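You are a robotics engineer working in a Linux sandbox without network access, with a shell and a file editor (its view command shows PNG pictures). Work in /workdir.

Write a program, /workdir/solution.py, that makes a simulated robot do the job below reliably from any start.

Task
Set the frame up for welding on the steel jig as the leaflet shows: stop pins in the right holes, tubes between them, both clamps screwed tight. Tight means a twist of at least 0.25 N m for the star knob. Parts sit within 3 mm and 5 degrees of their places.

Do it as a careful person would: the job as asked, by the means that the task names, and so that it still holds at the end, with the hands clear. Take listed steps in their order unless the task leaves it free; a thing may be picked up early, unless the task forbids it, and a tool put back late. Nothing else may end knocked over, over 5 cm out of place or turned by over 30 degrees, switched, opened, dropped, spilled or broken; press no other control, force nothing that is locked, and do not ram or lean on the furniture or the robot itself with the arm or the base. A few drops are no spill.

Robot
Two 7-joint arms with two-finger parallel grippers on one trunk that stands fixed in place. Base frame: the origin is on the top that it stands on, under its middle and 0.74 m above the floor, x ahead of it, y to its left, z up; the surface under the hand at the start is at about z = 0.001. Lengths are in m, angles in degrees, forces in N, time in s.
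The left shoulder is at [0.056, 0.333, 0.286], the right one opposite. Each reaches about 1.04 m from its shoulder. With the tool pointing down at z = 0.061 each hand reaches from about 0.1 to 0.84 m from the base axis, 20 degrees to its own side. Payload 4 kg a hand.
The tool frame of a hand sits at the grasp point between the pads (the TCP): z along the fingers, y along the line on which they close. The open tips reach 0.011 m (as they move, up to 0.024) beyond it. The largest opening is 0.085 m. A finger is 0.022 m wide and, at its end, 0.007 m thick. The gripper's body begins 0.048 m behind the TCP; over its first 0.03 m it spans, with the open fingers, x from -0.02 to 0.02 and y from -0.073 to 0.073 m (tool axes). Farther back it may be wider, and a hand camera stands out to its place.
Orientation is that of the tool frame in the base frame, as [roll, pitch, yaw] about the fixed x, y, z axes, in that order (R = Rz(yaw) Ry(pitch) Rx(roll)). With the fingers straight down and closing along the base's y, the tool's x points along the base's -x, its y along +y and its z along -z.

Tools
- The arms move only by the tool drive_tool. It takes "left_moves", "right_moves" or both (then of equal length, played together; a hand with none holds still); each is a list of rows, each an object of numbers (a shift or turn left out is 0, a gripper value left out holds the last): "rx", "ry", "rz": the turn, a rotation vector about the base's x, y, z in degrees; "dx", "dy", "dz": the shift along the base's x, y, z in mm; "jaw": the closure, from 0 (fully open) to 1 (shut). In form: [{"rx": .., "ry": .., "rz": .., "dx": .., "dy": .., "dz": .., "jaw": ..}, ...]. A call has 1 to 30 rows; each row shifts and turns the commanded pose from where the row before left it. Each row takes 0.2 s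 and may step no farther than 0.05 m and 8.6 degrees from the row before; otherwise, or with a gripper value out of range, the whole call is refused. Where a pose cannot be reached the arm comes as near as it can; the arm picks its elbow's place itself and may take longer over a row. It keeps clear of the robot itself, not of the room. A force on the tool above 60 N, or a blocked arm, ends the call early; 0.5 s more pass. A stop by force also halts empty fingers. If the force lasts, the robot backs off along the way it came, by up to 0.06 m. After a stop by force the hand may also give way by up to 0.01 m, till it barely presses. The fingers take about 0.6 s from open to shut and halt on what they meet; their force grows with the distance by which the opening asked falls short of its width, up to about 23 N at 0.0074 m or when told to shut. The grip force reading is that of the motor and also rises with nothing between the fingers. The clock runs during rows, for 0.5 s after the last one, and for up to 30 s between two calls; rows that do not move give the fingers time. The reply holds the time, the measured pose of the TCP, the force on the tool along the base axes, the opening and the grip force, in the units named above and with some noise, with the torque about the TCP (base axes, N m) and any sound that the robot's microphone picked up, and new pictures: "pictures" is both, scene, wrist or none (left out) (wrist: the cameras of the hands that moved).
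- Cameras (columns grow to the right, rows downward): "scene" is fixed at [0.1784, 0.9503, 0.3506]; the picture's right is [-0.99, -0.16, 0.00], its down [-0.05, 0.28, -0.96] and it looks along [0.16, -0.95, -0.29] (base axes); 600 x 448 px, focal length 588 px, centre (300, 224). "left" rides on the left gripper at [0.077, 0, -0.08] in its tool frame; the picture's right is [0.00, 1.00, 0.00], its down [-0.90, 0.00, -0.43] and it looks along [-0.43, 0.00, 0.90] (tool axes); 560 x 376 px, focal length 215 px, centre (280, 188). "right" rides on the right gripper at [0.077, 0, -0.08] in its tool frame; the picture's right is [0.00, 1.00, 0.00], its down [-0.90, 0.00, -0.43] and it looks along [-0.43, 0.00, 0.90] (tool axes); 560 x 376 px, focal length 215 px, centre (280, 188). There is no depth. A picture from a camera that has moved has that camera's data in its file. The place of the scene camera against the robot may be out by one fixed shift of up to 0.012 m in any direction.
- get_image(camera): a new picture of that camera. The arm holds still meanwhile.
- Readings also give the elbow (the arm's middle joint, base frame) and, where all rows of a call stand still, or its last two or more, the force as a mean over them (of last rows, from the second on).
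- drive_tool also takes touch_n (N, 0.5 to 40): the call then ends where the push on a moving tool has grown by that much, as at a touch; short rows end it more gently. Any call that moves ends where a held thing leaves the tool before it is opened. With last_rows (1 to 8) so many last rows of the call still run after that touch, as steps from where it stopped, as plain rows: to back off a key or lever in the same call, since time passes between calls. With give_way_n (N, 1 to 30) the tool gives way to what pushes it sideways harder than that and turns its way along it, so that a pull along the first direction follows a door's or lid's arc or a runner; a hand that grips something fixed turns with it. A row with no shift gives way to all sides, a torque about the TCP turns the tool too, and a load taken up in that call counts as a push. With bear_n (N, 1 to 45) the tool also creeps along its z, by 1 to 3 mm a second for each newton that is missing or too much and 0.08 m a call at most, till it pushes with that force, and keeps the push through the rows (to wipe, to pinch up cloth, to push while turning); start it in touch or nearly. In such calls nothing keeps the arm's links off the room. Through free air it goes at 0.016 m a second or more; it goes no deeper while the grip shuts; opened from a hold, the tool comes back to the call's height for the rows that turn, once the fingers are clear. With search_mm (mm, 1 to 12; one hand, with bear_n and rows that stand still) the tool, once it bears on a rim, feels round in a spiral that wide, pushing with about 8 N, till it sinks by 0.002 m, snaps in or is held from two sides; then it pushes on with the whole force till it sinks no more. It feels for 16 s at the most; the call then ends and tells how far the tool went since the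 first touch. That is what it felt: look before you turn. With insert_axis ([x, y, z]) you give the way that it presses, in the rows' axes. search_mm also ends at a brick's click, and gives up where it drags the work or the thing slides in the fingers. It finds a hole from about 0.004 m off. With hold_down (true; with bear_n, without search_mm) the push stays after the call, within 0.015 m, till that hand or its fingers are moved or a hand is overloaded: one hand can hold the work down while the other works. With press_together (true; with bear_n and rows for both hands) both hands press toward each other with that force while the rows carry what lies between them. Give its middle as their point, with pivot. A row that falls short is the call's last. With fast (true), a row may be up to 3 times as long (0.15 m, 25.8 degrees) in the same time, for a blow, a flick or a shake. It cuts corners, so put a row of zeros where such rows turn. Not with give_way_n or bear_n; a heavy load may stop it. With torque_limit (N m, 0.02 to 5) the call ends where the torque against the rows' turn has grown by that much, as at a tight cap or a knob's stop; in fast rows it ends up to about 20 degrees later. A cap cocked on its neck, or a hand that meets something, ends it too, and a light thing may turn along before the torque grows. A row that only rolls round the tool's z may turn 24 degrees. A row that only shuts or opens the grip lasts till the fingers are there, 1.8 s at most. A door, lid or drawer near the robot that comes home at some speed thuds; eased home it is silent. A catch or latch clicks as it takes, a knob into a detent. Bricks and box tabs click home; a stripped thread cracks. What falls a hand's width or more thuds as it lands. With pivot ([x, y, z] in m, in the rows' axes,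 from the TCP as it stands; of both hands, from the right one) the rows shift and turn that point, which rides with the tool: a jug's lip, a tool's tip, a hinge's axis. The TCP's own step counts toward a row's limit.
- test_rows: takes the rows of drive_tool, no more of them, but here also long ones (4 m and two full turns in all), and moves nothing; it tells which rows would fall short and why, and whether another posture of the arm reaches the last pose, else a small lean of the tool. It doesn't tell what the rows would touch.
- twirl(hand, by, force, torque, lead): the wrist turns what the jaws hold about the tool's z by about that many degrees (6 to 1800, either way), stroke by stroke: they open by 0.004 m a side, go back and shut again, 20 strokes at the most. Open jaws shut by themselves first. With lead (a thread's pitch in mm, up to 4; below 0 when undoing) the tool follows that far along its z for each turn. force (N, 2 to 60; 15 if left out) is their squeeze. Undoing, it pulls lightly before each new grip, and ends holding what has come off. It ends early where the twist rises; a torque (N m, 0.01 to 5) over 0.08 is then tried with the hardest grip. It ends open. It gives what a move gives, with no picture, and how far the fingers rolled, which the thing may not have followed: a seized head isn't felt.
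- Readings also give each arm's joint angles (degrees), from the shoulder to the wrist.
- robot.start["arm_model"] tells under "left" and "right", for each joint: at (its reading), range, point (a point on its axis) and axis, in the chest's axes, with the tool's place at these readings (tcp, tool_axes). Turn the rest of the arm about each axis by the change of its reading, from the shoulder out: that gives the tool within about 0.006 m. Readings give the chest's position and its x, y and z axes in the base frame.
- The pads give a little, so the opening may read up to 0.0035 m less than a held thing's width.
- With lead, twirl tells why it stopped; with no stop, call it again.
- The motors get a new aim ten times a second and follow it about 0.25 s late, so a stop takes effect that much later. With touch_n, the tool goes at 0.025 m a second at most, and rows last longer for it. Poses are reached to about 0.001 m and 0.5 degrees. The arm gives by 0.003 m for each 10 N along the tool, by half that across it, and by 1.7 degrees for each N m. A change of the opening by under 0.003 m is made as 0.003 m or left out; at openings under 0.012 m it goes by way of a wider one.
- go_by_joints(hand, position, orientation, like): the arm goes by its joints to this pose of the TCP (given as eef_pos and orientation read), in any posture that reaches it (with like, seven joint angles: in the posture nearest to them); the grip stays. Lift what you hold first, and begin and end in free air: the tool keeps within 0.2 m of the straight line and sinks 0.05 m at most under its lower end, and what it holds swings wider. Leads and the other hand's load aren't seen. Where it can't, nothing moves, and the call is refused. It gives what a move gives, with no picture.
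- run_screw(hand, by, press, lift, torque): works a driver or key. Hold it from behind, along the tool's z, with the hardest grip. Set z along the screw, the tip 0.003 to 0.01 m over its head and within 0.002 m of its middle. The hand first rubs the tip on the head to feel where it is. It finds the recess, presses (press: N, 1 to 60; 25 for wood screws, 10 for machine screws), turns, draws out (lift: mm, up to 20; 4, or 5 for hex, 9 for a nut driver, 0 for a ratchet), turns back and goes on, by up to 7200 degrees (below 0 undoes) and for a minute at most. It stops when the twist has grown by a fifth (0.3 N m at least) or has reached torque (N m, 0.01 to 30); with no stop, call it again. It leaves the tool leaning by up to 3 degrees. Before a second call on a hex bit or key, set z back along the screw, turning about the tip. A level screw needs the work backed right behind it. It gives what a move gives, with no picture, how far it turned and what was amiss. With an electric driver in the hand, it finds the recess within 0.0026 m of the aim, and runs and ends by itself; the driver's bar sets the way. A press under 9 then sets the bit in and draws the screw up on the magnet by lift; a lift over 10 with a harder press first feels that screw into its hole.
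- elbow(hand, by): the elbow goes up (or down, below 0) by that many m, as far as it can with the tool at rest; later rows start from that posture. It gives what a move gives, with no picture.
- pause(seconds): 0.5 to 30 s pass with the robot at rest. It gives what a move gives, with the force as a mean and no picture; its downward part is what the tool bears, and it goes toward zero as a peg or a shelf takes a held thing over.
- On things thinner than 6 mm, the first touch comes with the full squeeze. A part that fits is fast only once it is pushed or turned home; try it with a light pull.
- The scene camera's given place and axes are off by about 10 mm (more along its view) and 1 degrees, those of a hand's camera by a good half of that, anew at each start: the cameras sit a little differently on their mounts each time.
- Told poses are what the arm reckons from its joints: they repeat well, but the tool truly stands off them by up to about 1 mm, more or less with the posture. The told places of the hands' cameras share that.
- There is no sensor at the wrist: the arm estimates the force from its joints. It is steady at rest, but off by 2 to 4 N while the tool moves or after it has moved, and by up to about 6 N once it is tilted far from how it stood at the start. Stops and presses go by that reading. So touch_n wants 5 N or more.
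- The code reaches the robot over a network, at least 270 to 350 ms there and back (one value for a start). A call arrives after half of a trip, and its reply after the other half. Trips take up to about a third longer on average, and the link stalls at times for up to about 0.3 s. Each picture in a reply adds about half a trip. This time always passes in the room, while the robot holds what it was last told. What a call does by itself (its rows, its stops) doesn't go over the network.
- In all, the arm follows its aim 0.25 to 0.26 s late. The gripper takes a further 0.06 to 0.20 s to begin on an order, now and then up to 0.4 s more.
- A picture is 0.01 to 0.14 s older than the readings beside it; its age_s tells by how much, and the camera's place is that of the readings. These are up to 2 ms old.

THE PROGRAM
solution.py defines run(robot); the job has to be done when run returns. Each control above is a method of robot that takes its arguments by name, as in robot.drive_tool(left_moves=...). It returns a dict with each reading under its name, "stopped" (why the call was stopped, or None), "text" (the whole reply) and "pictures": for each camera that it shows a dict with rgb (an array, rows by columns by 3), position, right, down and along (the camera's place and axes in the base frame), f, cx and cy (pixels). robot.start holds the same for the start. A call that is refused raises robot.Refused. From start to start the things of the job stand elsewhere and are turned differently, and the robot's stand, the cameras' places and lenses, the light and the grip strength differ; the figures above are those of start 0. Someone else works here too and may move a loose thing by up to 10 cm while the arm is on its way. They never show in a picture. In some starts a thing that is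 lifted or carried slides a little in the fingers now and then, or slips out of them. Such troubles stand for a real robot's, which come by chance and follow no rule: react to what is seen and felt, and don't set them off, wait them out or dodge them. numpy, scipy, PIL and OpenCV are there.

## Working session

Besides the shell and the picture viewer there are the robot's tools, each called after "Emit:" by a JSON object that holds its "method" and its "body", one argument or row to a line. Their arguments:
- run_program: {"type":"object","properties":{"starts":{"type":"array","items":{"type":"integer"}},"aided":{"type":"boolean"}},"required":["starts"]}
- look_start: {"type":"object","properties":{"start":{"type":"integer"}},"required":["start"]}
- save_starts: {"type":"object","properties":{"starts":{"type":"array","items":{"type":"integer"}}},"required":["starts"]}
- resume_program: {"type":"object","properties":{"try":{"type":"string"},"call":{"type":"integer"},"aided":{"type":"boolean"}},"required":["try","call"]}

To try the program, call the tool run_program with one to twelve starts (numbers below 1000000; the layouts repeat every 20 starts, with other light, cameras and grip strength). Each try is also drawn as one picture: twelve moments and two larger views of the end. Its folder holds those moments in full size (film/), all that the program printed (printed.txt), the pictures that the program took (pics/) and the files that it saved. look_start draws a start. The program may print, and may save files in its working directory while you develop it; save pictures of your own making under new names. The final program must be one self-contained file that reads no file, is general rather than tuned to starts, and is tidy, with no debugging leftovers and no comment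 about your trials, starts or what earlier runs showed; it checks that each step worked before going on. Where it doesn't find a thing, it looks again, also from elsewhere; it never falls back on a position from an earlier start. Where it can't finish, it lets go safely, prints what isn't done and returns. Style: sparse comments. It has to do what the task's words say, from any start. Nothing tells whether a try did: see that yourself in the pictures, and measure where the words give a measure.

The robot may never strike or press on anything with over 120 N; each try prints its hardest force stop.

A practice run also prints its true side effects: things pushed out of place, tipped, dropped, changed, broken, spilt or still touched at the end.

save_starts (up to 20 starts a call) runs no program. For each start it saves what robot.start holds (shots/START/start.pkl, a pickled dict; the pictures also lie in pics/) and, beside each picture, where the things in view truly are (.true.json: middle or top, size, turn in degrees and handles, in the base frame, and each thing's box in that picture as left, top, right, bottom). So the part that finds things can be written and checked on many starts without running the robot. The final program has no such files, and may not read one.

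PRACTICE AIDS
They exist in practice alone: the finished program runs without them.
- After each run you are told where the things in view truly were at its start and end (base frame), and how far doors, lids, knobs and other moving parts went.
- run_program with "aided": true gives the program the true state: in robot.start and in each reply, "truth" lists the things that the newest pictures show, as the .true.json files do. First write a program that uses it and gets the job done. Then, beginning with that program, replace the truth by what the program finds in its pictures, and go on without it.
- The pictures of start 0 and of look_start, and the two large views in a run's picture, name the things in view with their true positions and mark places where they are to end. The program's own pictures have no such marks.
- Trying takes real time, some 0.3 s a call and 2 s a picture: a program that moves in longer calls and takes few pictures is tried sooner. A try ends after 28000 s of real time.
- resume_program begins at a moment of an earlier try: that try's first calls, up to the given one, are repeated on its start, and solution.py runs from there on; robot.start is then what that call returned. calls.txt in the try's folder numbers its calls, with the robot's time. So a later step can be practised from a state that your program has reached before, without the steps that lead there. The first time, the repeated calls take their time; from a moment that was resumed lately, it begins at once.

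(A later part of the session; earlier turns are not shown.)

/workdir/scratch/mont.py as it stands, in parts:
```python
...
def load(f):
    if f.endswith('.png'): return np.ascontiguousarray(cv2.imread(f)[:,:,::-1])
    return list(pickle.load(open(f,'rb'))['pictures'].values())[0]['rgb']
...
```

```bash
cd /workdir
mkdir -p src; cat > src/10_geometry.py <<'E'
"""Sets the tube frame up on the welding jig: stop pins, tubes, clamp bars, star knobs."""
import cv2
import numpy as np
from scipy import ndimage
from scipy.optimize import least_squares
from scipy.spatial.transform import Rotation

UP = np.array([0.0, 0.0, 1.0])
PLATE_Z, STUD_Z, RACK_Z = 0.035, 0.087, 0.026
HOLES = np.array([(0.05 * i, 0.05 * j, 0.0) for i in range(-2, 3) for j in range(-3, 4)
                  if (i, abs(j)) != (0, 1)])


def turn(axis, degrees):
    return Rotation.from_rotvec(np.radians(degrees) * np.asarray(axis, float)).as_matrix()


def pose(p=(0, 0, 0), yaw=0.0, R=None):
    T = np.eye(4)
    T[:3, :3] = turn(UP, yaw) if R is None else R
    T[:3, 3] = p
    return T


def inv(T):
    return pose(-T[:3, :3].T @ T[:3, 3], R=T[:3, :3].T)


def apply(T, points):
    return np.asarray(points, float) @ T[:3, :3].T + T[:3, 3]


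def shifted(T, by):
    return pose(T[:3, 3] + by, R=T[:3, :3])


def twist(x):
    """A pose from a shift in m and a rotation vector in radians."""
    return pose(x[:3], R=Rotation.from_rotvec(x[3:6]).as_matrix())


def rotvec(R):
    return Rotation.from_matrix(R).as_rotvec(degrees=True)


def apart(A, B):
    """Distance in m and angle in degrees between two poses."""
    return np.linalg.norm(A[:3, 3] - B[:3, 3]), np.linalg.norm(rotvec(A[:3, :3] @ B[:3, :3].T))


def unit(v):
    return v / np.maximum(np.linalg.norm(v, axis=-1, keepdims=True), 1e-9)


def wrap(degrees):
    return (degrees + 180) % 360 - 180


def heading(v):
    return np.degrees(np.arctan2(v[1], v[0]))


def tool_axes(yaw, lean=0.0):
    """Fingers down, the camera looking toward yaw; a positive lean lowers the camera."""
    return turn(UP, yaw) @ turn((0, 1, 0), 180 - lean)


def ring(radius, n):
    a = np.arange(n) * 2 * np.pi / n
    return radius * np.c_[np.cos(a), np.sin(a)]


def corners(low, high):
    return np.array([(x, y, z) for x in (low[0], high[0]) for y in (low[1], high[1])
                     for z in (low[2], high[2])], float)


class Box:
    """An obstacle: a box round a pose, rounded by a radius."""

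    def __init__(self, T, half, radius=0.0):
        self.T, self.half, self.radius = T, np.array(half, float), radius

    @classmethod
    def rod(cls, a, b, radius):
        z = unit(b - a)
        x = unit(np.cross(z, (0.6, 0.8, 0.01)))
        return cls(pose((a + b) / 2, R=np.c_[x, np.cross(z, x), z]),
                   (0, 0, np.linalg.norm(b - a) / 2), radius)

    def distance(self, points):
        d = np.abs((points - self.T[:3, 3]) @ self.T[:3, :3]) - self.half
        return np.linalg.norm(np.maximum(d, 0), axis=-1) + np.minimum(d.max(-1), 0) - self.radius

    def corners(self):
        return apply(self.T, corners(-self.half - self.radius, self.half + self.radius))


def clearance(balls, T, obstacles):
    """The least distance from balls (x, y, z, radius) carried by the poses T to the obstacles."""
    T = np.reshape(T, (-1, 4, 4))
    points = balls[:, :3] @ T[:, :3, :3].transpose(0, 2, 1) + T[:, None, :3, 3]
    return min((box.distance(points) - balls[:, 3]).min() for box in obstacles)


def tip_reach(gap):
    """How far the finger tips stand beyond the TCP at an opening."""
    return np.interp(gap, [0, 0.025, 0.042, 0.06, 0.085], [0.024, 0.0235, 0.0222, 0.019, 0.011])


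def hand_balls(gap):
    tip, y = tip_reach(gap), gap / 2
    finger = [(x, y + 0.0035, tip - back, 0.0035) for x in (-0.0075, 0, 0.0075)
              for back in (0.0035, 0.013, 0.023, 0.033)]
    finger += [(0, y + 0.011, tip - 0.048, 0.014), (0, y + 0.018, tip - 0.064, 0.017),
               (0, 0.035 + gap / 4, -0.068, 0.02)]
    body = [(0, 0, -0.1, 0.042), (0, 0, -0.15, 0.047), (0, 0, -0.21, 0.048), (0, 0, -0.31, 0.06),
            (0.079, 0, -0.086, 0.026), (0.055, 0, -0.165, 0.04)]
    return np.array(finger + [(x, -y, z, r) for x, y, z, r in finger] + body)
E
cat > src/30_arm.py <<'E'


class Trouble(Exception):
    """A step did not go as planned."""


class Lost(Trouble):
    """The held part has left the fingers."""


class Arm:
    UPPER, FORE, HAND = 0.4208, 0.3143, 0.3097
    FULL = 0.085

    def __init__(self, link, name):
        self.link, self.name = link, name
        self.side = 1 if name == 'left' else -1
        model = link.reply['arm_model'][name]
        self.shoulder = np.array(link.reply['chest position']) + model['point'][0] * np.array([1, 1, 0])
        self.aim = self.at
        self.held = None
        picture = link.reply['pictures'][name]
        told = pose(picture['position'], R=np.c_[picture['right'], picture['down'], picture['along']])
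        self.eye = inv(self.at) @ told
        self.eye[:3, :3] = Rotation.from_matrix(self.eye[:3, :3]).as_matrix()
        self.white = np.ones(3)
        self.jig = None

    def read(self, what):
        return self.link.reply[f'{self.name}_{what}']

    @property
    def at(self):
        R = Rotation.from_euler('xyz', self.read('orientation'), degrees=True).as_matrix()
        return pose(self.read('eef_pos'), R=R)

    @property
    def gap(self):
        return self.read('finger_gap')

    def column(self):
        return Box.rod(self.shoulder * [1, 1, 0], self.shoulder, 0.055)

    def links(self):
        T = self.at
        joints = [self.shoulder, np.array(self.read('elbow')), apply(T, (0, 0, -self.HAND)),
                  apply(T, (0, 0, -0.05))]
        return [Box.rod(a, b, r) for a, b, r in zip(joints, joints[1:], (0.065, 0.06, 0.09))]

    def posture(self, T):
        """Stretch in m and the three wrist angles that a pose needs with the elbow up."""
        z = T[:3, 2]
        span = T[:3, 3] - self.HAND * z - self.shoulder
        stretch = np.linalg.norm(span)
        u, n = span / stretch, unit(np.array([-span[1], span[0], 0]))
        out = (self.UPPER ** 2 - self.FORE ** 2 + stretch ** 2) / (2 * stretch)
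        rise = np.sqrt(max(self.UPPER ** 2 - out ** 2, 0))
        fore = unit((stretch - out) * u - rise * np.cross(u, n))
        hinge = unit(np.cross(fore, z) + 0.1 * n)
        swing = np.arctan2(np.cross(n, hinge) @ fore, n @ hinge)
        roll = np.arctan2(hinge @ T[:3, 0], -hinge @ T[:3, 1])
        return stretch, *np.degrees([swing, np.arccos(np.clip(fore @ z, -1, 1)), -roll])

    def strain(self, T):
        """How awkward a pose is; infinite when it is out of reach."""
        stretch, swing, bend, roll = self.posture(T)
        if not 0.25 < stretch < 0.725 or bend > 112 or abs(swing) > 100 or abs(roll) > 165:
            return np.inf
        return (max(0.28 - stretch, 0) * 20 + max(stretch - 0.62, 0) * 15
                + max(abs(roll) - 120, 0) / 25 + max(abs(swing) - 45, 0) / 40)

    def roll(self):
        """The present wrist roll, on the side of its stop where the last joint really is."""
        joint = -self.side * self.read('joint angles')[6]
        return joint + wrap(self.posture(self.aim)[3] - joint)

    def route(self, A, B, height, roll):
        """Poses from A up to a height, across and down to B that keep the wrist off its stop."""
        def split(T):
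            tilt = np.cross(-UP, T[:3, 2])
            tilt = turn(unit(tilt), np.degrees(np.arccos(np.clip(-T[2, 2], -1, 1))))
            yaw = heading(-(tilt.T @ T[:3, 0]))
            return yaw, rotvec(tool_axes(yaw).T @ T[:3, :3])

        (yaw_a, tilt_a), (yaw_b, tilt_b) = split(A), split(B)
        a, b = (np.r_[T[:2, 3] - self.shoulder[:2]] for T in (A, B))
        swing = heading(b) - heading(a)
        lengths = np.linalg.norm([a, b], axis=1)
        best = None
        for winding in (0, 360, -360):
            spin = wrap(yaw_b - yaw_a) + winding
            across = []
            for s in np.linspace(0, 1, 3 + int(max(np.linalg.norm(b - a) / 0.06, abs(spin) / 24, abs(swing) / 15))):
                xy = a + s * (b - a)
                radius = max(np.linalg.norm(xy), min(np.interp(s, (0, 1), lengths), 0.28))
                angle = heading(xy) if abs(swing) < 120 else heading(a) + s * swing
                tilt = Rotation.from_rotvec(tilt_a + s * (tilt_b - tilt_a), degrees=True).as_matrix()
                z = max(height, np.interp(s, (0, 1), (A[2, 3], B[2, 3])))
                across.append(pose(turn(UP, angle)[:, 0] * radius + np.r_[self.shoulder[:2], z],
                                   R=tool_axes(yaw_a + s * spin) @ tilt))
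            rolls = np.unwrap([roll] + [self.posture(T)[3] for T in across], period=360)
            if best is None or abs(rolls[-1]) < best[0]:
                best = abs(rolls[-1]), across + [B]
            if best[0] < 180:
                break
        return best[1]

    @staticmethod
    def rows(start, path, step, angle):
        """Rows of at most step m and angle degrees that follow the path."""
        poses = [start] + list(path)
        moves = [(B[:3, 3] - A[:3, 3], rotvec(B[:3, :3] @ A[:3, :3].T)) for A, B in zip(poses, poses[1:])]
        rows = []
        for shift, spin in moves:
            need = max(np.linalg.norm(shift) / step, np.linalg.norm(spin) / angle)
            if need > 1e-4:
                n = int(np.ceil(need))
                rows += [np.r_[shift * 1000, spin] / n] * n
        return rows

    @staticmethod
    def spelled(rows):
        return [dict(zip(('dx', 'dy', 'dz', 'rx', 'ry', 'rz'), map(float, row))) for row in rows]

    def reaches(self, path):
        keep = sorted(set(np.linspace(0, len(path) - 1, min(len(path), 30)).round().astype(int)))
        rows = self.rows(self.aim, [path[i] for i in keep], 9, 180) or [np.zeros(6)]
        try:
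            return 'short' not in self.link.robot.test_rows(**{f'{self.name}_moves': self.spelled(rows)})['text']
        except self.link.robot.Refused:
            return False

    def drive(self, rows, gap=None, **options):
        """Plays rows; tells whether they ended early, at a touch."""
        for first in range(0, len(rows), 30):
            batch = rows[first:first + 30]
            moves = self.spelled(batch)
            if gap is not None:
                moves[0]['jaw'] = float(np.clip(1 - gap / self.FULL, 0, 1))
            start = self.aim
            reply = self.link.call('drive_tool', **{f'{self.name}_moves': moves}, **options)
            for row in batch:
                self.aim = pose(self.aim[:3, 3] + row[:3] / 1000,
                                R=Rotation.from_rotvec(row[3:], degrees=True).as_matrix() @ self.aim[:3, :3])
            touched = 'as much as was asked' in (reply['stopped'] or '')
            if touched:
                way = unit(self.aim[:3, 3] - start[:3, 3])
                self.aim = shifted(start, way * (way @ (self.at[:3, 3] - start[:3, 3])))
            off, askew = apart(self.aim, self.at)
            if off > 0.002 or askew > 1.0 or (reply['stopped'] and not touched):
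                self.aim = self.at
            if self.held and self.gap < self.held.kind.width - 0.008:
                raise Lost(f'the {self.held.kind.name} slipped out')
            if touched:
                return True
            if reply['stopped'] or off > 0.012 or askew > 6:
                raise Trouble(f'the {self.name} arm did not get there: {reply["stopped"]}')
        return False

    def move(self, path, step=0.048, gap=None, **options):
        path = np.reshape(path, (-1, 4, 4))
        return self.drive(self.rows(self.aim, path, step, 8.4) or [np.zeros(6)], gap, **options)

    def grip(self, gap):
        self.drive([np.zeros(6)], gap)

    def look(self):
        self.drive([np.zeros(6)], pictures='wrist')
        return self.view()

    def view(self):
        return View(self.link.reply['pictures'][self.name], self, self.link.bodies(self))


class Link:
    """The robot, its newest readings and its two arms."""

    def __init__(self, robot):
        self.robot, self.reply = robot, robot.start
        self.arms = [Arm(self, 'right'), Arm(self, 'left')]

    def call(self, tool, **arguments):
        self.reply = getattr(self.robot, tool)(**arguments)
        return self.reply

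    def other(self, arm):
        return self.arms[arm is self.arms[0]]

    def bodies(self, arm):
        """The parts of the robot that this arm's hand may meet."""
        mast = [Box.rod(np.zeros(3), UP * 0.06, 0.055), Box(pose((0, 0, 0.085)), (0.11, 0.05, 0.025)),
                Box.rod(UP * 0.1, np.array([-0.17, 0, 0.8]), 0.03)]
        return mast + [a.column() for a in self.arms] + self.other(arm).links()
E
cat > src/20_vision.py <<'E'


def sample(image, uv):
    """Bilinear samples of an image at any array of pixel places."""
    flat = np.reshape(uv, (-1, 2)).astype(np.float32)
    n = len(flat)
    flat = np.pad(flat, ((0, 1024 - n % 1024), (0, 0))).reshape(-1, 1024, 2)
    out = cv2.remap(image, flat, None, cv2.INTER_LINEAR, borderMode=cv2.BORDER_REPLICATE)
    return out.reshape(-1, *image.shape[2:])[:n].reshape(*np.shape(uv)[:-1], *image.shape[2:])


class View:
    """A picture of a hand camera, placed by the tool's pose and the camera's seat on the hand."""

    def __init__(self, picture, arm, bodies):
        self.rgb = np.asarray(picture['rgb'], np.float32)
        self.f, self.centre = picture['f'], np.array([picture['cx'], picture['cy']]) - 0.5
        self.arm, self.tool, self.gap, self.bodies = arm, arm.at, arm.gap, bodies
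        self.seat(arm.eye)

    def seat(self, eye):
        self.T = self.tool @ eye
        self.p, self.R = self.T[:3, 3], self.T[:3, :3]

    def project(self, points):
        q = (points - self.p) @ self.R
        return q[..., :2] / np.maximum(q[..., 2:], 1e-3) * self.f + self.centre

    def rays(self, uv):
        x = (uv - self.centre) / self.f
        return unit(np.concatenate([x, np.ones_like(x[..., :1])], -1) @ self.R.T)

    def onto(self, uv, z):
        d = self.rays(uv)
        return self.p + d * (z - self.p[2]) / np.minimum(d[..., 2:], -1e-3)

    def inside(self, uv, margin=2):
        size = np.array(self.rgb.shape[1::-1])
        return ((uv >= margin) & (uv <= size - 1 - margin)).all(-1)


def find_jig(view):
    """The pose of the hole pattern in one picture and the number of holes that agree with it."""
    cell, n = 0.0025, 400
    origin = view.p[:2] - cell * n / 2
    grid = np.stack(np.meshgrid(*[np.arange(n) * cell] * 2, indexing='ij'), -1) + origin
    uv = view.project(np.dstack([grid, np.full((n, n), PLATE_Z)]))
    grey = sample(view.rgb.mean(2), uv) + 5
    rim = np.zeros((15, 15), np.uint8)
    rim[tuple((7.5 + ring(5.6, 24)).astype(int).T)] = 1
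    dark = 1 - cv2.blur(grey, (3, 3)) / cv2.erode(cv2.blur(grey, (2, 2)), rim)
    dark = cv2.dilate(np.clip(dark / 0.4, 0, 1) * view.inside(uv), np.ones((2, 2)))
    best = -1, None
    for yaw in np.arange(-30, 31, 1.5):
        steps = np.round(apply(pose(yaw=yaw), HOLES)[:, :2] / cell).astype(int)
        score = sum(dark[80 + i:n - 80 + i, 80 + j:n - 80 + j] for i, j in steps)
        i, j = np.unravel_index(cv2.GaussianBlur(score, (0, 0), 1).argmax(), score.shape)
        if score[i, j] > best[0]:
            best = score[i, j], pose((*grid[i + 80, j + 80], PLATE_Z), yaw)
    return best[1], best[0]


def find_holes(view, jig, slack=0.0):
    """The holes that show whole: their places on the jig and their centres in the picture."""
    grey = view.rgb.mean(2)
    centres = apply(jig, HOLES)
    if slack:
        steps = np.arange(-slack, slack + 1e-6, 0.001)
        shifts = np.stack(np.meshgrid(steps, steps, [0]), -1).reshape(-1, 1, 3)
        seen = centres[view.inside(view.project(centres), 15)]
        darkness = sample(cv2.GaussianBlur(grey, (0, 0), 2), view.project(seen + shifts)).sum(1)
        centres = centres + shifts[darkness.argmin()]
    spokes = np.c_[ring(1, 24), np.zeros(24)]
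    radii = np.arange(0.002, 0.0145, 0.0002)
    places, pixels = [], []
    for place, centre in zip(HOLES, centres):
        for _ in range(3):
            uv = view.project(centre + spokes[:, None] * radii[:, None])
            profile = sample(grey, uv)
            plate = np.median(profile[:, -8:], axis=1)
            level = np.median(plate)
            if (not view.inside(uv).all() or plate.std() > 0.15 * level or level < 25
                    or np.percentile(profile[:, :10], 30) > 0.6 * level):
                break
            slope = ndimage.gaussian_filter1d(profile, 2, axis=1, order=1)
            last = len(radii) - 1 - (profile < 0.8 * plate[:, None])[:, ::-1].argmax(1)
            near = np.abs(np.arange(len(radii)) - last[:, None] + 1) <= 7
            rim = spokes[:, :2] * radii[np.where(near, slope, 0).argmax(1), None]
            weight = np.ones(24)
            for _ in range(4):
                A = np.c_[2 * rim, np.ones(24)] * weight[:, None]
                x = np.linalg.lstsq(A, (rim ** 2).sum(1) * weight, rcond=None)[0]
                radius = np.sqrt(max(x[2] + x[:2] @ x[:2], 0))
                error = np.linalg.norm(rim - x[:2], axis=1) - radius
                weight = 1 / np.hypot(1, error / 0.0003)
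            centre = centre + np.r_[x[:2], 0]
        else:
            if 0.0062 < radius < 0.009 and np.percentile(np.abs(error), 80) < 0.0006:
                places.append(place)
                pixels.append(view.project(centre))
    return np.reshape(places, (-1, 3)), np.reshape(pixels, (-1, 2))


def calibrate(views, eye, jig):
    """The camera's seat on the hand and the jig's pose, from several views of the holes."""
    def unpack(x):
        return eye @ twist(x[:6]), jig @ pose((x[6], x[7], 0), np.degrees(x[8]))

    def misfit(x):
        seat, plate = unpack(x)
        errors = [x[:6] * np.repeat((20, 10), 3)]
        for view, (places, pixels) in zip(views, holes):
            view.seat(seat)
            errors.append((view.onto(pixels, PLATE_Z) - apply(plate, places))[:, :2].ravel() * 1000)
        return np.concatenate(errors)

    for slack in (0.02, 0.0):
        holes = [find_holes(view, jig, slack) for view in views]
        fit = least_squares(misfit, np.zeros(9), loss='soft_l1', f_scale=0.4, x_scale=0.01)
        eye, jig = unpack(fit.x)
        misfit(np.zeros(9))
    good = sum(len(places) >= 6 for places, _ in holes) >= 3 and np.median(np.abs(fit.fun)) < 0.4
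    return eye, jig, good
E
cat > src/40_job.py <<'E'


class Job:
    def __init__(self, robot):
        self.link = Link(robot)
        self.arms = self.link.arms
        self.jig = None
        self.parts = []

    def fixtures(self):
        """The bench, the jig with its studs, the leaflet stands and the wall behind them."""
        boxes = [Box(pose((0, 0, -0.5)), (3, 3, 0.5))]
        if self.jig is not None:
            jig, slope = self.jig, turn((0, 1, 0), 27)
            boxes += [Box(jig @ pose((0, 0, -0.0175)), (0.125, 0.175, 0.0175))]
            boxes += [Box(jig @ pose((0, y, 0)), (0.004, 0.004, STUD_Z - PLATE_Z)) for y in (-0.05, 0.05)]
            boxes += [Box(jig @ pose((0.15, y, -PLATE_Z), R=slope) @ pose((0.1, 0, 0.14)), (0.1, 0.24, 0.16))
                      for y in (0, 0.8)]
            boxes += [Box(jig @ pose((0.92, 0, 0)), (0.5, 3, 3))]
        return boxes

    def obstacles(self, arm, without=()):
        return self.fixtures() + self.link.bodies(arm)

    def way(self, arm, A, B, roll, balls, obstacles):
        """The lowest route from A to B that passes everything, or None."""
        for height in np.arange(min(A[2, 3], B[2, 3]), 0.42, 0.015):
            path = arm.route(A, B, height, roll)
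            across = [T for P, Q in zip(path[:-2], path[1:-1]) for T in (P, (P + Q) / 2, Q)]
            if (clearance(balls, across, obstacles) > 0.006
                    and all(0.247 < arm.posture(T)[0] < 0.73 for T in path)):
                return path
        return None

    def travel(self, arm, T, gap=None):
        balls = np.vstack([hand_balls(g) for g in (arm.gap, gap or arm.gap)])
        path = self.way(arm, arm.aim, T, arm.roll(), balls, self.obstacles(arm))
        if path is None or not arm.reaches(path):
            return False
        arm.move(path, gap=gap)
        return True

    def rest_pose(self, arm):
        azimuth = arm.side * 55
        return pose(arm.shoulder * [1, 1, 0] + turn(UP, azimuth) @ (0.34, 0, 0.33), R=tool_axes(azimuth + 180 - arm.side * -90))

    def park(self, arm):
        if apart(arm.aim, self.rest_pose(arm))[0] > 0.02 and not self.travel(arm, self.rest_pose(arm), Arm.FULL):
            raise Trouble(f'the {arm.name} arm cannot get out of the way')

    def viewpoints(self, arm, point, distance):
        """Tool poses that show a point from about straight above, the handiest first."""
        options = []
        obstacles, balls, roll = self.obstacles(arm), hand_balls(Arm.FULL), arm.roll()
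        for yaw in range(0, 360, 30):
            for lean in (0, -15):
                for slant in (-8, 8, 24):
                    R = tool_axes(yaw, lean)
                    camera = point - distance * turn(UP, yaw) @ turn((0, 1, 0), -slant - lean / 2 - 4) @ -UP * 1
                    T = pose(camera - R @ arm.eye[:3, 3], R=R)
                    cost = arm.strain(T)
                    if cost < np.inf and clearance(balls, T, obstacles) > 0.02:
                        options.append((cost + abs(slant) / 12 + abs(arm.posture(T)[3] - roll) / 120, T))
        return sorted(options, key=lambda option: option[0])

    def look_at(self, point, distance, arms=None):
        options = [(cost + 1.5 * np.linalg.norm(T[:3, 3] - arm.aim[:3, 3]), arm, T) for arm in arms or self.arms
                   for cost, T in self.viewpoints(arm, np.asarray(point, float), distance)[:4]]
        for _, arm, T in sorted(options, key=lambda option: option[0]):
            self.park(self.link.other(arm))
            if self.travel(arm, T, Arm.FULL):
                return arm.look()
        return None

    def find_the_jig(self):
        jig, count = max((find_jig(arm.view()) for arm in self.arms), key=lambda found: found[1])
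        for arm in self.arms:
            arm.move(pose((min(arm.aim[0, 3], 0.38), arm.aim[1, 3], 0.36), R=arm.aim[:3, :3]))
        tries = [jig[:3, 3]] + [np.array([0.35, y, PLATE_Z]) for y in (0, -0.25, 0.25)]
        for point in tries:
            view = self.look_at(np.minimum(point, (0.42, 1, 1)), 0.42)
            if view:
                jig, count = find_jig(view)
                if count > 26:
                    self.jig = jig
                    return
        raise Trouble('the jig was not found')

    def calibrate(self, arm):
        self.park(self.link.other(arm))
        views = []
        way_out = self.jig[:3, 3] - arm.shoulder
        azimuth, side = heading(way_out), np.sign(arm.roll())
        for roll, height, back in ((130, 0.2, 0.06), (70, 0.15, 0.0), (0, 0.22, 0.0), (-70, 0.15, 0.08), (-120, 0.2, 0.02)):
            radius = np.clip(np.linalg.norm(way_out[:2]) - back, 0.3, 0.66)
            T = pose(arm.shoulder * [1, 1, 0] + turn(UP, azimuth) @ (radius, 0, height), R=tool_axes(azimuth + 180 + side * roll))
            if self.travel(arm, T, Arm.FULL):
                views.append(arm.look())
        eye, jig, good = calibrate(views, arm.eye, self.jig)
        if not good:
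            raise Trouble(f'the {arm.name} camera could not be set by the jig')
        arm.eye, arm.jig, self.jig = eye, jig, jig
        return views
E
cat > src/dev_survey.py <<'E'


import pickle, time
class Rec:
    def __init__(s, robot):
        s._r = robot; s.start = robot.start; s.Refused = robot.Refused; s.n = 0
    def __getattr__(s, name):
        def call(**kw):
            r = getattr(s._r, name)(**kw); s.n += 1
            extra = [l for l in r['text'].split('\n') if not l.startswith(('left_', 'right_', 'chest', 'clock', 'right joints', 'left joints', 'taken', 'stops so'))]
            if name == 'test_rows' and 'short' in r['text'] or name != 'test_rows' and extra: print('  #', s.n, name, str(extra)[:300])
            return r
        return call
def dump(view, tag, job):
    job.k = getattr(job, 'k', 0) + 1
    pickle.dump(dict(rgb=view.rgb.astype(np.uint8), f=view.f, centre=view.centre, tool=view.tool, gap=view.gap, eye=view.arm.eye, arm=view.arm.name, jig=view.arm.jig,
                     bodies=[(b.T, b.half, b.radius) for b in view.bodies], truth=job.link.reply.get('truth')), open(f'v{job.k:03d}_{tag}.pkl', 'wb'))
def run(robot):
    np.set_printoptions(precision=4, suppress=True)
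    job = Job(Rec(robot))
    job.find_the_jig()
    print('jig', job.jig[:3, 3], heading(job.jig[:, 0]))
    for arm in sorted(job.arms, key=lambda a: a.aim[1, 3] * a.side):
        e0 = arm.eye
        views = job.calibrate(arm)
        d = inv(e0) @ arm.eye
        print(arm.name, len(views), 'jig', arm.jig[:3, 3], round(heading(arm.jig[:, 0]), 2), 'eye', d[:3, 3] * 1000, rotvec(d[:3, :3]), arm.read('joint angles'))
        out = []
        for v in views:
            dump(v, 'cal', job)
            pl, px = find_holes(v, arm.jig)
            out.append((len(pl), *((v.onto(px, PLATE_Z) - apply(arm.jig, pl))[:, :2].mean(0) * 1000).round(2).tolist()))
        print('   ', out)
    for x, y in ((0, 0.3), (0.18, 0.4), (-0.2, 0.4), (-0.22, 0.15), (-0.22, -0.15), (0.05, -0.33), (-0.18, -0.4), (-0.4, -0.35)):
        v = job.look_at(apply(job.jig, (x, y, -PLATE_Z)), 0.36)
        print('survey', x, y, v and (v.arm.name, v.p, v.arm.read('joint angles'), job.link.reply['clock']))
        if v: dump(v, 'survey', job)
E
cat > build.sh <<'E'
#!/bin/sh
cd /workdir; cat src/[0-9]*.py > solution.py
[ -n "$1" ] && cat src/dev_$1.py >> solution.py
python3 -c "import ast;ast.parse(open('solution.py').read())" && wc -l solution.py
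E
chmod +x build.sh; ./build.sh survey
cat > scratch/t1.py <<'E'
import pickle, time, sys
sys.path.insert(0,'.')
from solution import *
class Fake:
    Refused=Exception
    def __init__(s,d): s.start=d
for s in range(20):
    d=pickle.load(open(f'shots/{s}/start.pkl','rb')); j=Job(Fake(d))
    t=time.time(); out=[find_jig(a.view()) for a in j.arms]
    print(s,[(o[0][:2,3].round(3).tolist(),round(heading(o[0][:,0])),round(float(o[1]),1)) for o in out],[ (round(a.roll()),a.read('joint angles')[6]) for a in j.arms],round(time.time()-t,2))
E
python3 scratch/t1.py
```

```text
575 solution.py
0 [([0.384, 0.004], 0, 33.0), ([0.389, 0.107], -3, 20.0)] [(225, 135.6), (-181, 139.2)] 0.14
1 [([0.386, 0.105], 0, 33.0), ([0.383, 0.152], 0, 25.0)] [(231, 129.3), (202, -157.0)] 0.11
2 [([0.378, -0.093], -2, 33.0), ([0.375, -0.08], -2, 28.9)] [(206, 142.7), (-202, 150.7)] 0.12
3 [([0.39, 0.013], -2, 19.0), ([0.386, 0.054], 0, 20.0)] [(207, 142.3), (-179, 148.7)] 0.13
4 [([0.367, 0.007], 0, 33.0), ([0.381, 0.004], 0, 32.0)] [(215, 141.1), (-195, 160.7)] 0.1
5 [([0.379, 0.11], 0, 33.0), ([0.381, 0.11], 0, 32.0)] [(229, 130.6), (191, -147.0)] 0.1
6 [([0.431, 0.008], 0, 14.0), ([0.385, 0.153], -3, 11.2)] [(214, 140.7), (-181, 162.2)] 0.11
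7 [([0.38, -0.092], -2, 33.0), ([0.383, -0.1], 0, 32.6)] [(200, 143.6), (-204, 141.0)] 0.1
8 [([0.385, 0.017], 0, 28.3), ([0.386, 0.012], 0, 33.0)] [(217, 139.7), (-194, 123.0)] 0.11
9 [([0.374, -0.292], 2, 32.0), ([0.376, -0.286], 0, 14.6)] [(-205, -142.6), (-216, 140.9)] 0.1
10 [([0.328, -0.135], 0, 33.0), ([0.324, -0.133], 0, 17.4)] [(192, 129.4), (-204, 140.5)] 0.11
11 [([0.383, 0.057], -2, 33.0), ([0.385, 0.058], 0, 32.8)] [(223, 134.5), (-177, 142.1)] 0.11
12 [([0.277, -0.189], 0, 19.0), ([0.481, -0.101], 0, 6.1)] [(180, 140.9), (-213, 140.8)] 0.12
13 [([0.388, 0.011], 0, 33.0), ([0.383, 0.001], 0, 33.0)] [(217, 139.3), (-193, 162.0)] 0.12
14 [([0.386, 0.1], 0, 33.0), ([0.382, 0.113], -2, 24.7)] [(225, 134.5), (-171, 141.7)] 0.12
15 [([0.383, -0.094], 0, 33.0), ([0.378, -0.089], 0, 33.0)] [(203, 145.7), (-206, 142.3)] 0.11
16 [([0.334, -0.136], 0, 22.0), ([0.335, -0.145], 0, 21.7)] [(184, 143.0), (-211, 137.8)] 0.11
17 [([0.375, -0.037], 0, 29.1), ([0.383, -0.042], 0, 33.0)] [(209, 140.3), (-199, 153.4)] 0.11
18 [([0.378, 0.118], 0, 32.4), ([0.434, 0.258], 2, 12.4)] [(224, 136.5), (202, -146.5)] 0.1
19 [([0.387, 0.009], 0, 19.0), ([0.387, 0.014], 0, 33.0)] [(207, 141.5), (-195, 153.6)] 0.1
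```

```bash
cd /workdir; python3 - <<'E'
import re
p='src/30_arm.py'; s=open(p).read()
s=s.replace("-1, 1)), -roll])","-1, 1)), roll])"); open(p,'w').write(s)
p='src/40_job.py'; s=open(p).read()
s=s.replace("""                for slant in (-8, 8, 24):
                    R = tool_axes(yaw, lean)
                    camera = point - distance * turn(UP, yaw) @ turn((0, 1, 0), -slant - lean / 2 - 4) @ -UP * 1
""","""                for slant in (lean, lean + 12, lean + 26):
                    R = tool_axes(yaw, lean)
                    camera = point - distance * tool_axes(yaw, slant)[:, 2]
""").replace("azimuth + 180 - arm.side * -90","azimuth + 180 - arm.side * 90")
open(p,'w').write(s)
E
./build.sh survey; python3 scratch/t1.py | cut -d']' -f4- | head -3
```

```text
575 solution.py
 [(135, 135.6), (-179, 139.2)] 0.1
 [(129, 129.3), (158, -157.0)] 0.1
 [(154, 142.7), (-158, 150.7)] 0.09
```

Emit:
{"method": "run_program", "body": {
  "starts": [0,6,9,1]
}}

```text
start 0: the program ran to its end; ended at 120 s after 65 calls; force stops 0; side effects: none; picture: runs/007_start0/film.png
truly, at the start (base frame, m): stop pin middle [0.288, 0.364, 0.035], turned -90.0 degrees; stop pin middle [0.35, 0.364, 0.035], turned -90.0 degrees; stop pin middle [0.412, 0.364, 0.035], turned -90.0 degrees; stop pin middle [0.474, 0.364, 0.035], turned -90.0 degrees; stop pin middle [0.288, 0.306, 0.035], turned -90.0 degrees; stop pin middle [0.35, 0.306, 0.035], turned -90.0 degrees; stop pin middle [0.412, 0.306, 0.035], turned -90.0 degrees; stop pin middle [0.474, 0.306, 0.035], turned -90.0 degrees; long tube middle [0.296, 0.225, 0.013], turned -172.0 degrees; short tube middle [0.409, -0.299, 0.013], turned 1.0 degrees; long tube middle [0.438, -0.215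, 0.013], turned 13.0 degrees; short tube middle [0.427, -0.349, 0.013], turned 3.0 degrees; cross tube middle [0.442, -0.425, 0.013], turned -62.0 degrees; clamp bar middle [0.187, -0.166, 0.008], turned 108.0 degrees; clamp bar middle [0.21, -0.37, 0.008], turned -120.0 degrees; star knob middle [0.518, 0.448, 0.014], turned 143.0 degrees
truly, at the end (base frame, m): stop pin middle [0.288, 0.364, 0.035], turned -90.0 degrees; stop pin middle [0.35, 0.364, 0.035], turned -90.0 degrees; stop pin middle [0.412, 0.364, 0.035], turned -90.0 degrees; stop pin middle [0.474, 0.364, 0.035], turned -90.0 degrees; stop pin middle [0.288, 0.306, 0.035], turned -90.0 degrees; stop pin middle [0.35, 0.306, 0.035], turned -90.0 degrees; stop pin middle [0.412, 0.306, 0.035], turned -90.0 degrees; stop pin middle [0.474, 0.306, 0.035], turned -90.0 degrees; long tube middle [0.296, 0.225, 0.013], turned -172.0 degrees; short tube middle [0.409, -0.299, 0.013], turned 1.0 degrees; long tube middle [0.438, -0.215, 0.013], turned 13.0 degrees; short tube middle [0.427, -0.349, 0.013], turned 3.0 degrees; cross tube middle [0.442, -0.425, 0.013], turned -62.0 degrees; clamp bar middle [0.187, -0.166, 0.008], turned 108.0 degrees; clamp bar middle [0.21, -0.37, 0.008], turned -120.0 degrees; star knob middle [0.518, 0.448, 0.014], turned 143.0 degrees
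jig [0.3819 0.0036 0.035 ] -1.5000000000000002
right 5 jig [0.3811 0.0049 0.035 ] -0.05 eye [ 7.5986 -1.732   2.5657] [-0.0154 -0.3829 -0.0716] [86.0, 34.9, 63.4, 97.9, -33.3, 68.3, -87.8]
    [(31, -0.01, -0.04), (25, -0.02, 0.01), (30, 0.06, 0.06), (23, -0.13, -0.1), (29, 0.06, 0.05)]
left 5 jig [0.3822 0.0042 0.035 ] 0.47 eye [-0.5984 -4.4529 -3.2418] [-0.3436  0.4415 -0.618 ] [45.1, 23.3, 0.1, 97.9, -0.1, 58.7, -119.6]
    [(31, -0.02, -0.16), (27, 0.05, -0.01), (30, -0.21, -0.0), (25, -0.03, 0.11), (29, 0.21, 0.07)]
survey 0 0.3 ('left', array([0.3794, 0.3056, 0.3602]), [27.4, 5.8, 9.9, 105.8, -0.8, 68.2, -107.0], 74.3)
survey 0.18 0.4 ('left', array([0.5592, 0.4067, 0.3601]), [10.1, 27.4, 15.6, 76.2, -7.2, 77.2, -84.4], 78.2)
survey -0.2 0.4 ('left', array([0.1782, 0.4028, 0.359 ]), [14.6, -20.1, 10.1, 127.2, 3.5, 72.6, -126.5], 83.8)
survey -0.22 0.15 ('left', array([0.1603, 0.1529, 0.3597]), [48.9, -10.7, -26.6, 120.1, -5.1, 69.6, -103.5], 89.3)
survey -0.22 -0.15 ('left', array([ 0.1632, -0.147 ,  0.3598]), [69.7, 33.5, -30.5, 70.1, 16.4, 80.5, -128.8], 93.7)
survey 0.05 -0.33 ('right', array([ 0.4364, -0.325 ,  0.3594]), [114.6, -50.0, 74.7, 100.4, 47.8, 95.0, 47.3], 106.1)
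survey -0.18 -0.4 ('right', array([ 0.2061, -0.3967,  0.3596]), [49.9, -47.4, 39.3, 126.9, 27.9, 92.9, 40.5], 110.9)
survey -0.4 -0.35 ('right', array([-0.0139, -0.3491,  0.3595]), [155.5, -26.9, 0.9, 129.6, 0.4, 77.1, 145.0], 119.6)

start 6: the program crashed; ended at 30 s after 18 calls; force stops 0; side effects: none; picture: runs/007_start6/film.png
truly, at the start (base frame, m): stop pin middle [0.188, 0.364, 0.035], turned -90.0 degrees; stop pin middle [0.25, 0.364, 0.035], turned -90.0 degrees; stop pin middle [0.312, 0.364, 0.035], turned -90.0 degrees; stop pin middle [0.374, 0.364, 0.035], turned -90.0 degrees; stop pin middle [0.188, 0.306, 0.035], turned -90.0 degrees; stop pin middle [0.25, 0.306, 0.035], turned -90.0 degrees; stop pin middle [0.312, 0.306, 0.035], turned -90.0 degrees; stop pin middle [0.374, 0.306, 0.035], turned -90.0 degrees; long tube middle [0.164, 0.235, 0.013], turned -180.0 degrees; short tube middle [0.329, -0.284, 0.013], turned 3.0 degrees; long tube middle [0.307, -0.221, 0.013], turned 7.0 degrees; short tube middle [0.264, -0.352, 0.013], turned -6.0 degrees; cross tube middle [0.268, -0.427, 0.013], turned -80.0 degrees; clamp bar middle [0.045, -0.169, 0.008], turned -116.0 degrees; clamp bar middle [-0.06, -0.35, 0.008], turned -78.0 degrees; star knob middle [0.293, 0.438, 0.014], turned -99.0 degrees
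truly, at the end (base frame, m): stop pin middle [0.188, 0.364, 0.035], turned -90.0 degrees; stop pin middle [0.25, 0.364, 0.035], turned -90.0 degrees; stop pin middle [0.312, 0.364, 0.035], turned -90.0 degrees; stop pin middle [0.374, 0.364, 0.035], turned -90.0 degrees; stop pin middle [0.188, 0.306, 0.035], turned -90.0 degrees; stop pin middle [0.25, 0.306, 0.035], turned -90.0 degrees; stop pin middle [0.312, 0.306, 0.035], turned -90.0 degrees; stop pin middle [0.374, 0.306, 0.035], turned -90.0 degrees; long tube middle [0.164, 0.235, 0.013], turned -180.0 degrees; short tube middle [0.329, -0.284, 0.013], turned 3.0 degrees; long tube middle [0.307, -0.221, 0.013], turned 7.0 degrees; short tube middle [0.264, -0.352, 0.013], turned -6.0 degrees; cross tube middle [0.268, -0.427, 0.013], turned -80.0 degrees; clamp bar middle [0.045, -0.169, 0.008], turned -116.0 degrees; clamp bar middle [-0.06, -0.35, 0.008], turned -78.0 degrees; star knob middle [0.293, 0.438, 0.014], turned -99.0 degrees
Traceback (most recent call last):
  File "solution.py", line 559, in run
    job.find_the_jig()
    ~~~~~~~~~~~~~~~~^^
  File "solution.py", line 522, in find_the_jig
    raise Trouble('the jig was not found')
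<run_path>.Trouble: the jig was not found

start 9: the program crashed; ended at 33 s after 18 calls; force stops 0; side effects: none; picture: runs/007_start9/film.png
truly, at the start (base frame, m): stop pin middle [0.288, 0.064, 0.035], turned -90.0 degrees; stop pin middle [0.35, 0.064, 0.035], turned -90.0 degrees; stop pin middle [0.412, 0.064, 0.035], turned -90.0 degrees; stop pin middle [0.474, 0.064, 0.035], turned -90.0 degrees; stop pin middle [0.288, 0.006, 0.035], turned -90.0 degrees; stop pin middle [0.35, 0.006, 0.035], turned -90.0 degrees; stop pin middle [0.412, 0.006, 0.035], turned -90.0 degrees; stop pin middle [0.474, 0.006, 0.035], turned -90.0 degrees; long tube middle [0.346, -0.067, 0.013], turned -175.0 degrees; short tube middle [0.468, -0.591, 0.013], turned 4.0 degrees; long tube middle [0.376, -0.518, 0.013], turned -2.0 degrees; short tube middle [0.467, -0.651, 0.013], turned 4.0 degrees; cross tube middle [0.535, -0.717, 0.013], turned -89.0 degrees; clamp bar middle [0.127, -0.457, 0.008], turned -38.0 degrees; clamp bar middle [0.267, -0.692, 0.008], turned -128.0 degrees; star knob middle [0.134, 0.061, 0.014], turned -161.0 degrees
truly, at the end (base frame, m): stop pin middle [0.288, 0.064, 0.035], turned -90.0 degrees; stop pin middle [0.35, 0.064, 0.035], turned -90.0 degrees; stop pin middle [0.412, 0.064, 0.035], turned -90.0 degrees; stop pin middle [0.474, 0.064, 0.035], turned -90.0 degrees; stop pin middle [0.288, 0.006, 0.035], turned -90.0 degrees; stop pin middle [0.35, 0.006, 0.035], turned -90.0 degrees; stop pin middle [0.412, 0.006, 0.035], turned -90.0 degrees; stop pin middle [0.474, 0.006, 0.035], turned -90.0 degrees; long tube middle [0.346, -0.067, 0.013], turned -175.0 degrees; short tube middle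 [0.468, -0.591, 0.013], turned 4.0 degrees; long tube middle [0.376, -0.518, 0.013], turned -2.0 degrees; short tube middle [0.467, -0.651, 0.013], turned 4.0 degrees; cross tube middle [0.535, -0.717, 0.013], turned -89.0 degrees; clamp bar middle [0.127, -0.457, 0.008], turned -38.0 degrees; clamp bar middle [0.267, -0.692, 0.008], turned -128.0 degrees; star knob middle [0.134, 0.061, 0.014], turned -161.0 degrees
Traceback (most recent call last):
  File "solution.py", line 559, in run
    job.find_the_jig()
    ~~~~~~~~~~~~~~~~^^
  File "solution.py", line 522, in find_the_jig
    raise Trouble('the jig was not found')
<run_path>.Trouble: the jig was not found

start 1: the program ran to its end; ended at 123 s after 71 calls; force stops 0; side effects: none; picture: runs/007_start1/film.png
truly, at the start (base frame, m): stop pin middle [0.288, 0.464, 0.035], turned -90.0 degrees; stop pin middle [0.35, 0.464, 0.035], turned -90.0 degrees; stop pin middle [0.412, 0.464, 0.035], turned -90.0 degrees; stop pin middle [0.474, 0.464, 0.035], turned -90.0 degrees; stop pin middle [0.288, 0.406, 0.035], turned -90.0 degrees; stop pin middle [0.35, 0.406, 0.035], turned -90.0 degrees; stop pin middle [0.412, 0.406, 0.035], turned -90.0 degrees; stop pin middle [0.474, 0.406, 0.035], turned -90.0 degrees; long tube middle [0.395, 0.331, 0.013], turned 180.0 degrees; short tube middle [0.471, -0.197, 0.013], turned -1.0 degrees; long tube middle [0.389, -0.125, 0.013], turned 1.0 degrees; short tube middle [0.446, -0.253, 0.013], turned -3.0 degrees; cross tube middle [0.495, -0.312, 0.013], turned 79.0 degrees; clamp bar middle [0.142, -0.143, 0.008], turned 8.0 degrees; clamp bar middle [0.247, -0.314, 0.008], turned 30.0 degrees; star knob middle [0.49, 0.565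, 0.014], turned -48.0 degrees
truly, at the end (base frame, m): stop pin middle [0.288, 0.464, 0.035], turned -90.0 degrees; stop pin middle [0.35, 0.464, 0.035], turned -90.0 degrees; stop pin middle [0.412, 0.464, 0.035], turned -90.0 degrees; stop pin middle [0.474, 0.464, 0.035], turned -90.0 degrees; stop pin middle [0.288, 0.406, 0.035], turned -90.0 degrees; stop pin middle [0.35, 0.406, 0.035], turned -90.0 degrees; stop pin middle [0.412, 0.406, 0.035], turned -90.0 degrees; stop pin middle [0.474, 0.406, 0.035], turned -90.0 degrees; long tube middle [0.395, 0.331, 0.013], turned 180.0 degrees; short tube middle [0.471, -0.197, 0.013], turned -1.0 degrees; long tube middle [0.389, -0.125, 0.013], turned 1.0 degrees; short tube middle [0.446, -0.253, 0.013], turned -3.0 degrees; cross tube middle [0.495, -0.312, 0.013], turned 79.0 degrees; clamp bar middle [0.142, -0.143, 0.008], turned 8.0 degrees; clamp bar middle [0.247, -0.314, 0.008], turned 30.0 degrees; star knob middle [0.49, 0.565, 0.014], turned -48.0 degrees
jig [0.382  0.1029 0.035 ] -1.5000000000000002
right 5 jig [0.3809 0.1054 0.035 ] 0.14 eye [ 3.0752 -4.9214 -4.3145] [-0.4077 -0.1448 -0.1489] [86.5, 44.3, 62.5, 82.1, -39.3, 77.0, -88.8]
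    [(31, 0.05, 0.08), (27, -0.08, 0.03), (30, -0.0, 0.12), (25, -0.37, -0.33), (30, 0.29, 0.01)]
left 5 jig [0.3807 0.105  0.035 ] -0.37 eye [ 4.2805 -0.7157 -3.6361] [-0.1088  0.1777  0.5094] [64.5, 17.8, 38.0, 110.4, -12.8, 56.1, -105.9]
    [(32, 0.0, 0.08), (21, 0.06, 0.01), (31, 0.06, -0.07), (24, -0.09, -0.01), (27, -0.02, 0.02)]
survey 0 0.3 ('left', array([0.383 , 0.4045, 0.3603]), [43.1, 11.8, 53.0, 103.4, -9.6, 69.9, -107.4], 71.6)
survey 0.18 0.4 ('left', array([0.5642, 0.5028, 0.3603]), [12.3, 39.4, 47.7, 64.9, -27.6, 86.7, -90.3], 75.7)
survey -0.2 0.4 ('left', array([0.1837, 0.5055, 0.3603]), [30.6, -17.3, 50.3, 121.0, 14.1, 70.8, -136.4], 80.8)
survey -0.22 0.15 ('left', array([0.1622, 0.2559, 0.3602]), [67.8, -20.4, 0.5, 127.7, 0.4, 72.8, -127.9], 87.1)
survey -0.22 -0.15 ('left', array([ 0.1608, -0.0442,  0.3592]), [78.7, 16.4, -9.2, 93.1, 2.8, 70.9, -118.7], 91.0)
survey 0.05 -0.33 ('right', array([ 0.429 , -0.2252,  0.3606]), [125.4, -43.3, 79.8, 102.6, 42.7, 87.9, 38.7], 102.9)
survey -0.18 -0.4 ('right', array([ 0.1989, -0.2933,  0.3599]), [116.1, 27.2, 161.4, 129.1, -8.5, 76.8, 139.2], 108.6)
  # 63 test_rows ['right hand would fall short: row 8, 9, 10 (row 8: joint 1, 7 at its end (1 is at the shoulder); short by 0.033 m and 16.0 degrees; another posture of the arm reaches the last pose)']
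  # 64 test_rows ["right hand would fall short: row 3, 5, 6, 7, 8, 9, 10, 11, 12 (row 3: the arm would meet the robot's body; short by 0.007 m and 1.0 degrees; another posture of the arm reaches the last pose)"]
  # 65 test_rows ["right hand would fall short: row 3, 4, 5, 6, 7, 8, 9, 10, 11, 12 (row 3: the arm would meet the robot's body; short by 0.019 m and 3.0 degrees; another posture of the arm reaches the last pose)"]
  # 66 test_rows ['right hand would fall short: row 6, 7, 8, 9, 10 (row 6: joint 1, 7 at its end (1 is at the shoulder); short by 0.004 m and 2.0 degrees; another posture of the arm reaches the last pose)']
survey -0.4 -0.35 ('left', array([ 0.0251, -0.1614,  0.3458]), [78.1, 14.3, -7.6, 104.4, -8.7, 49.3, 39.6], 122.6)
```

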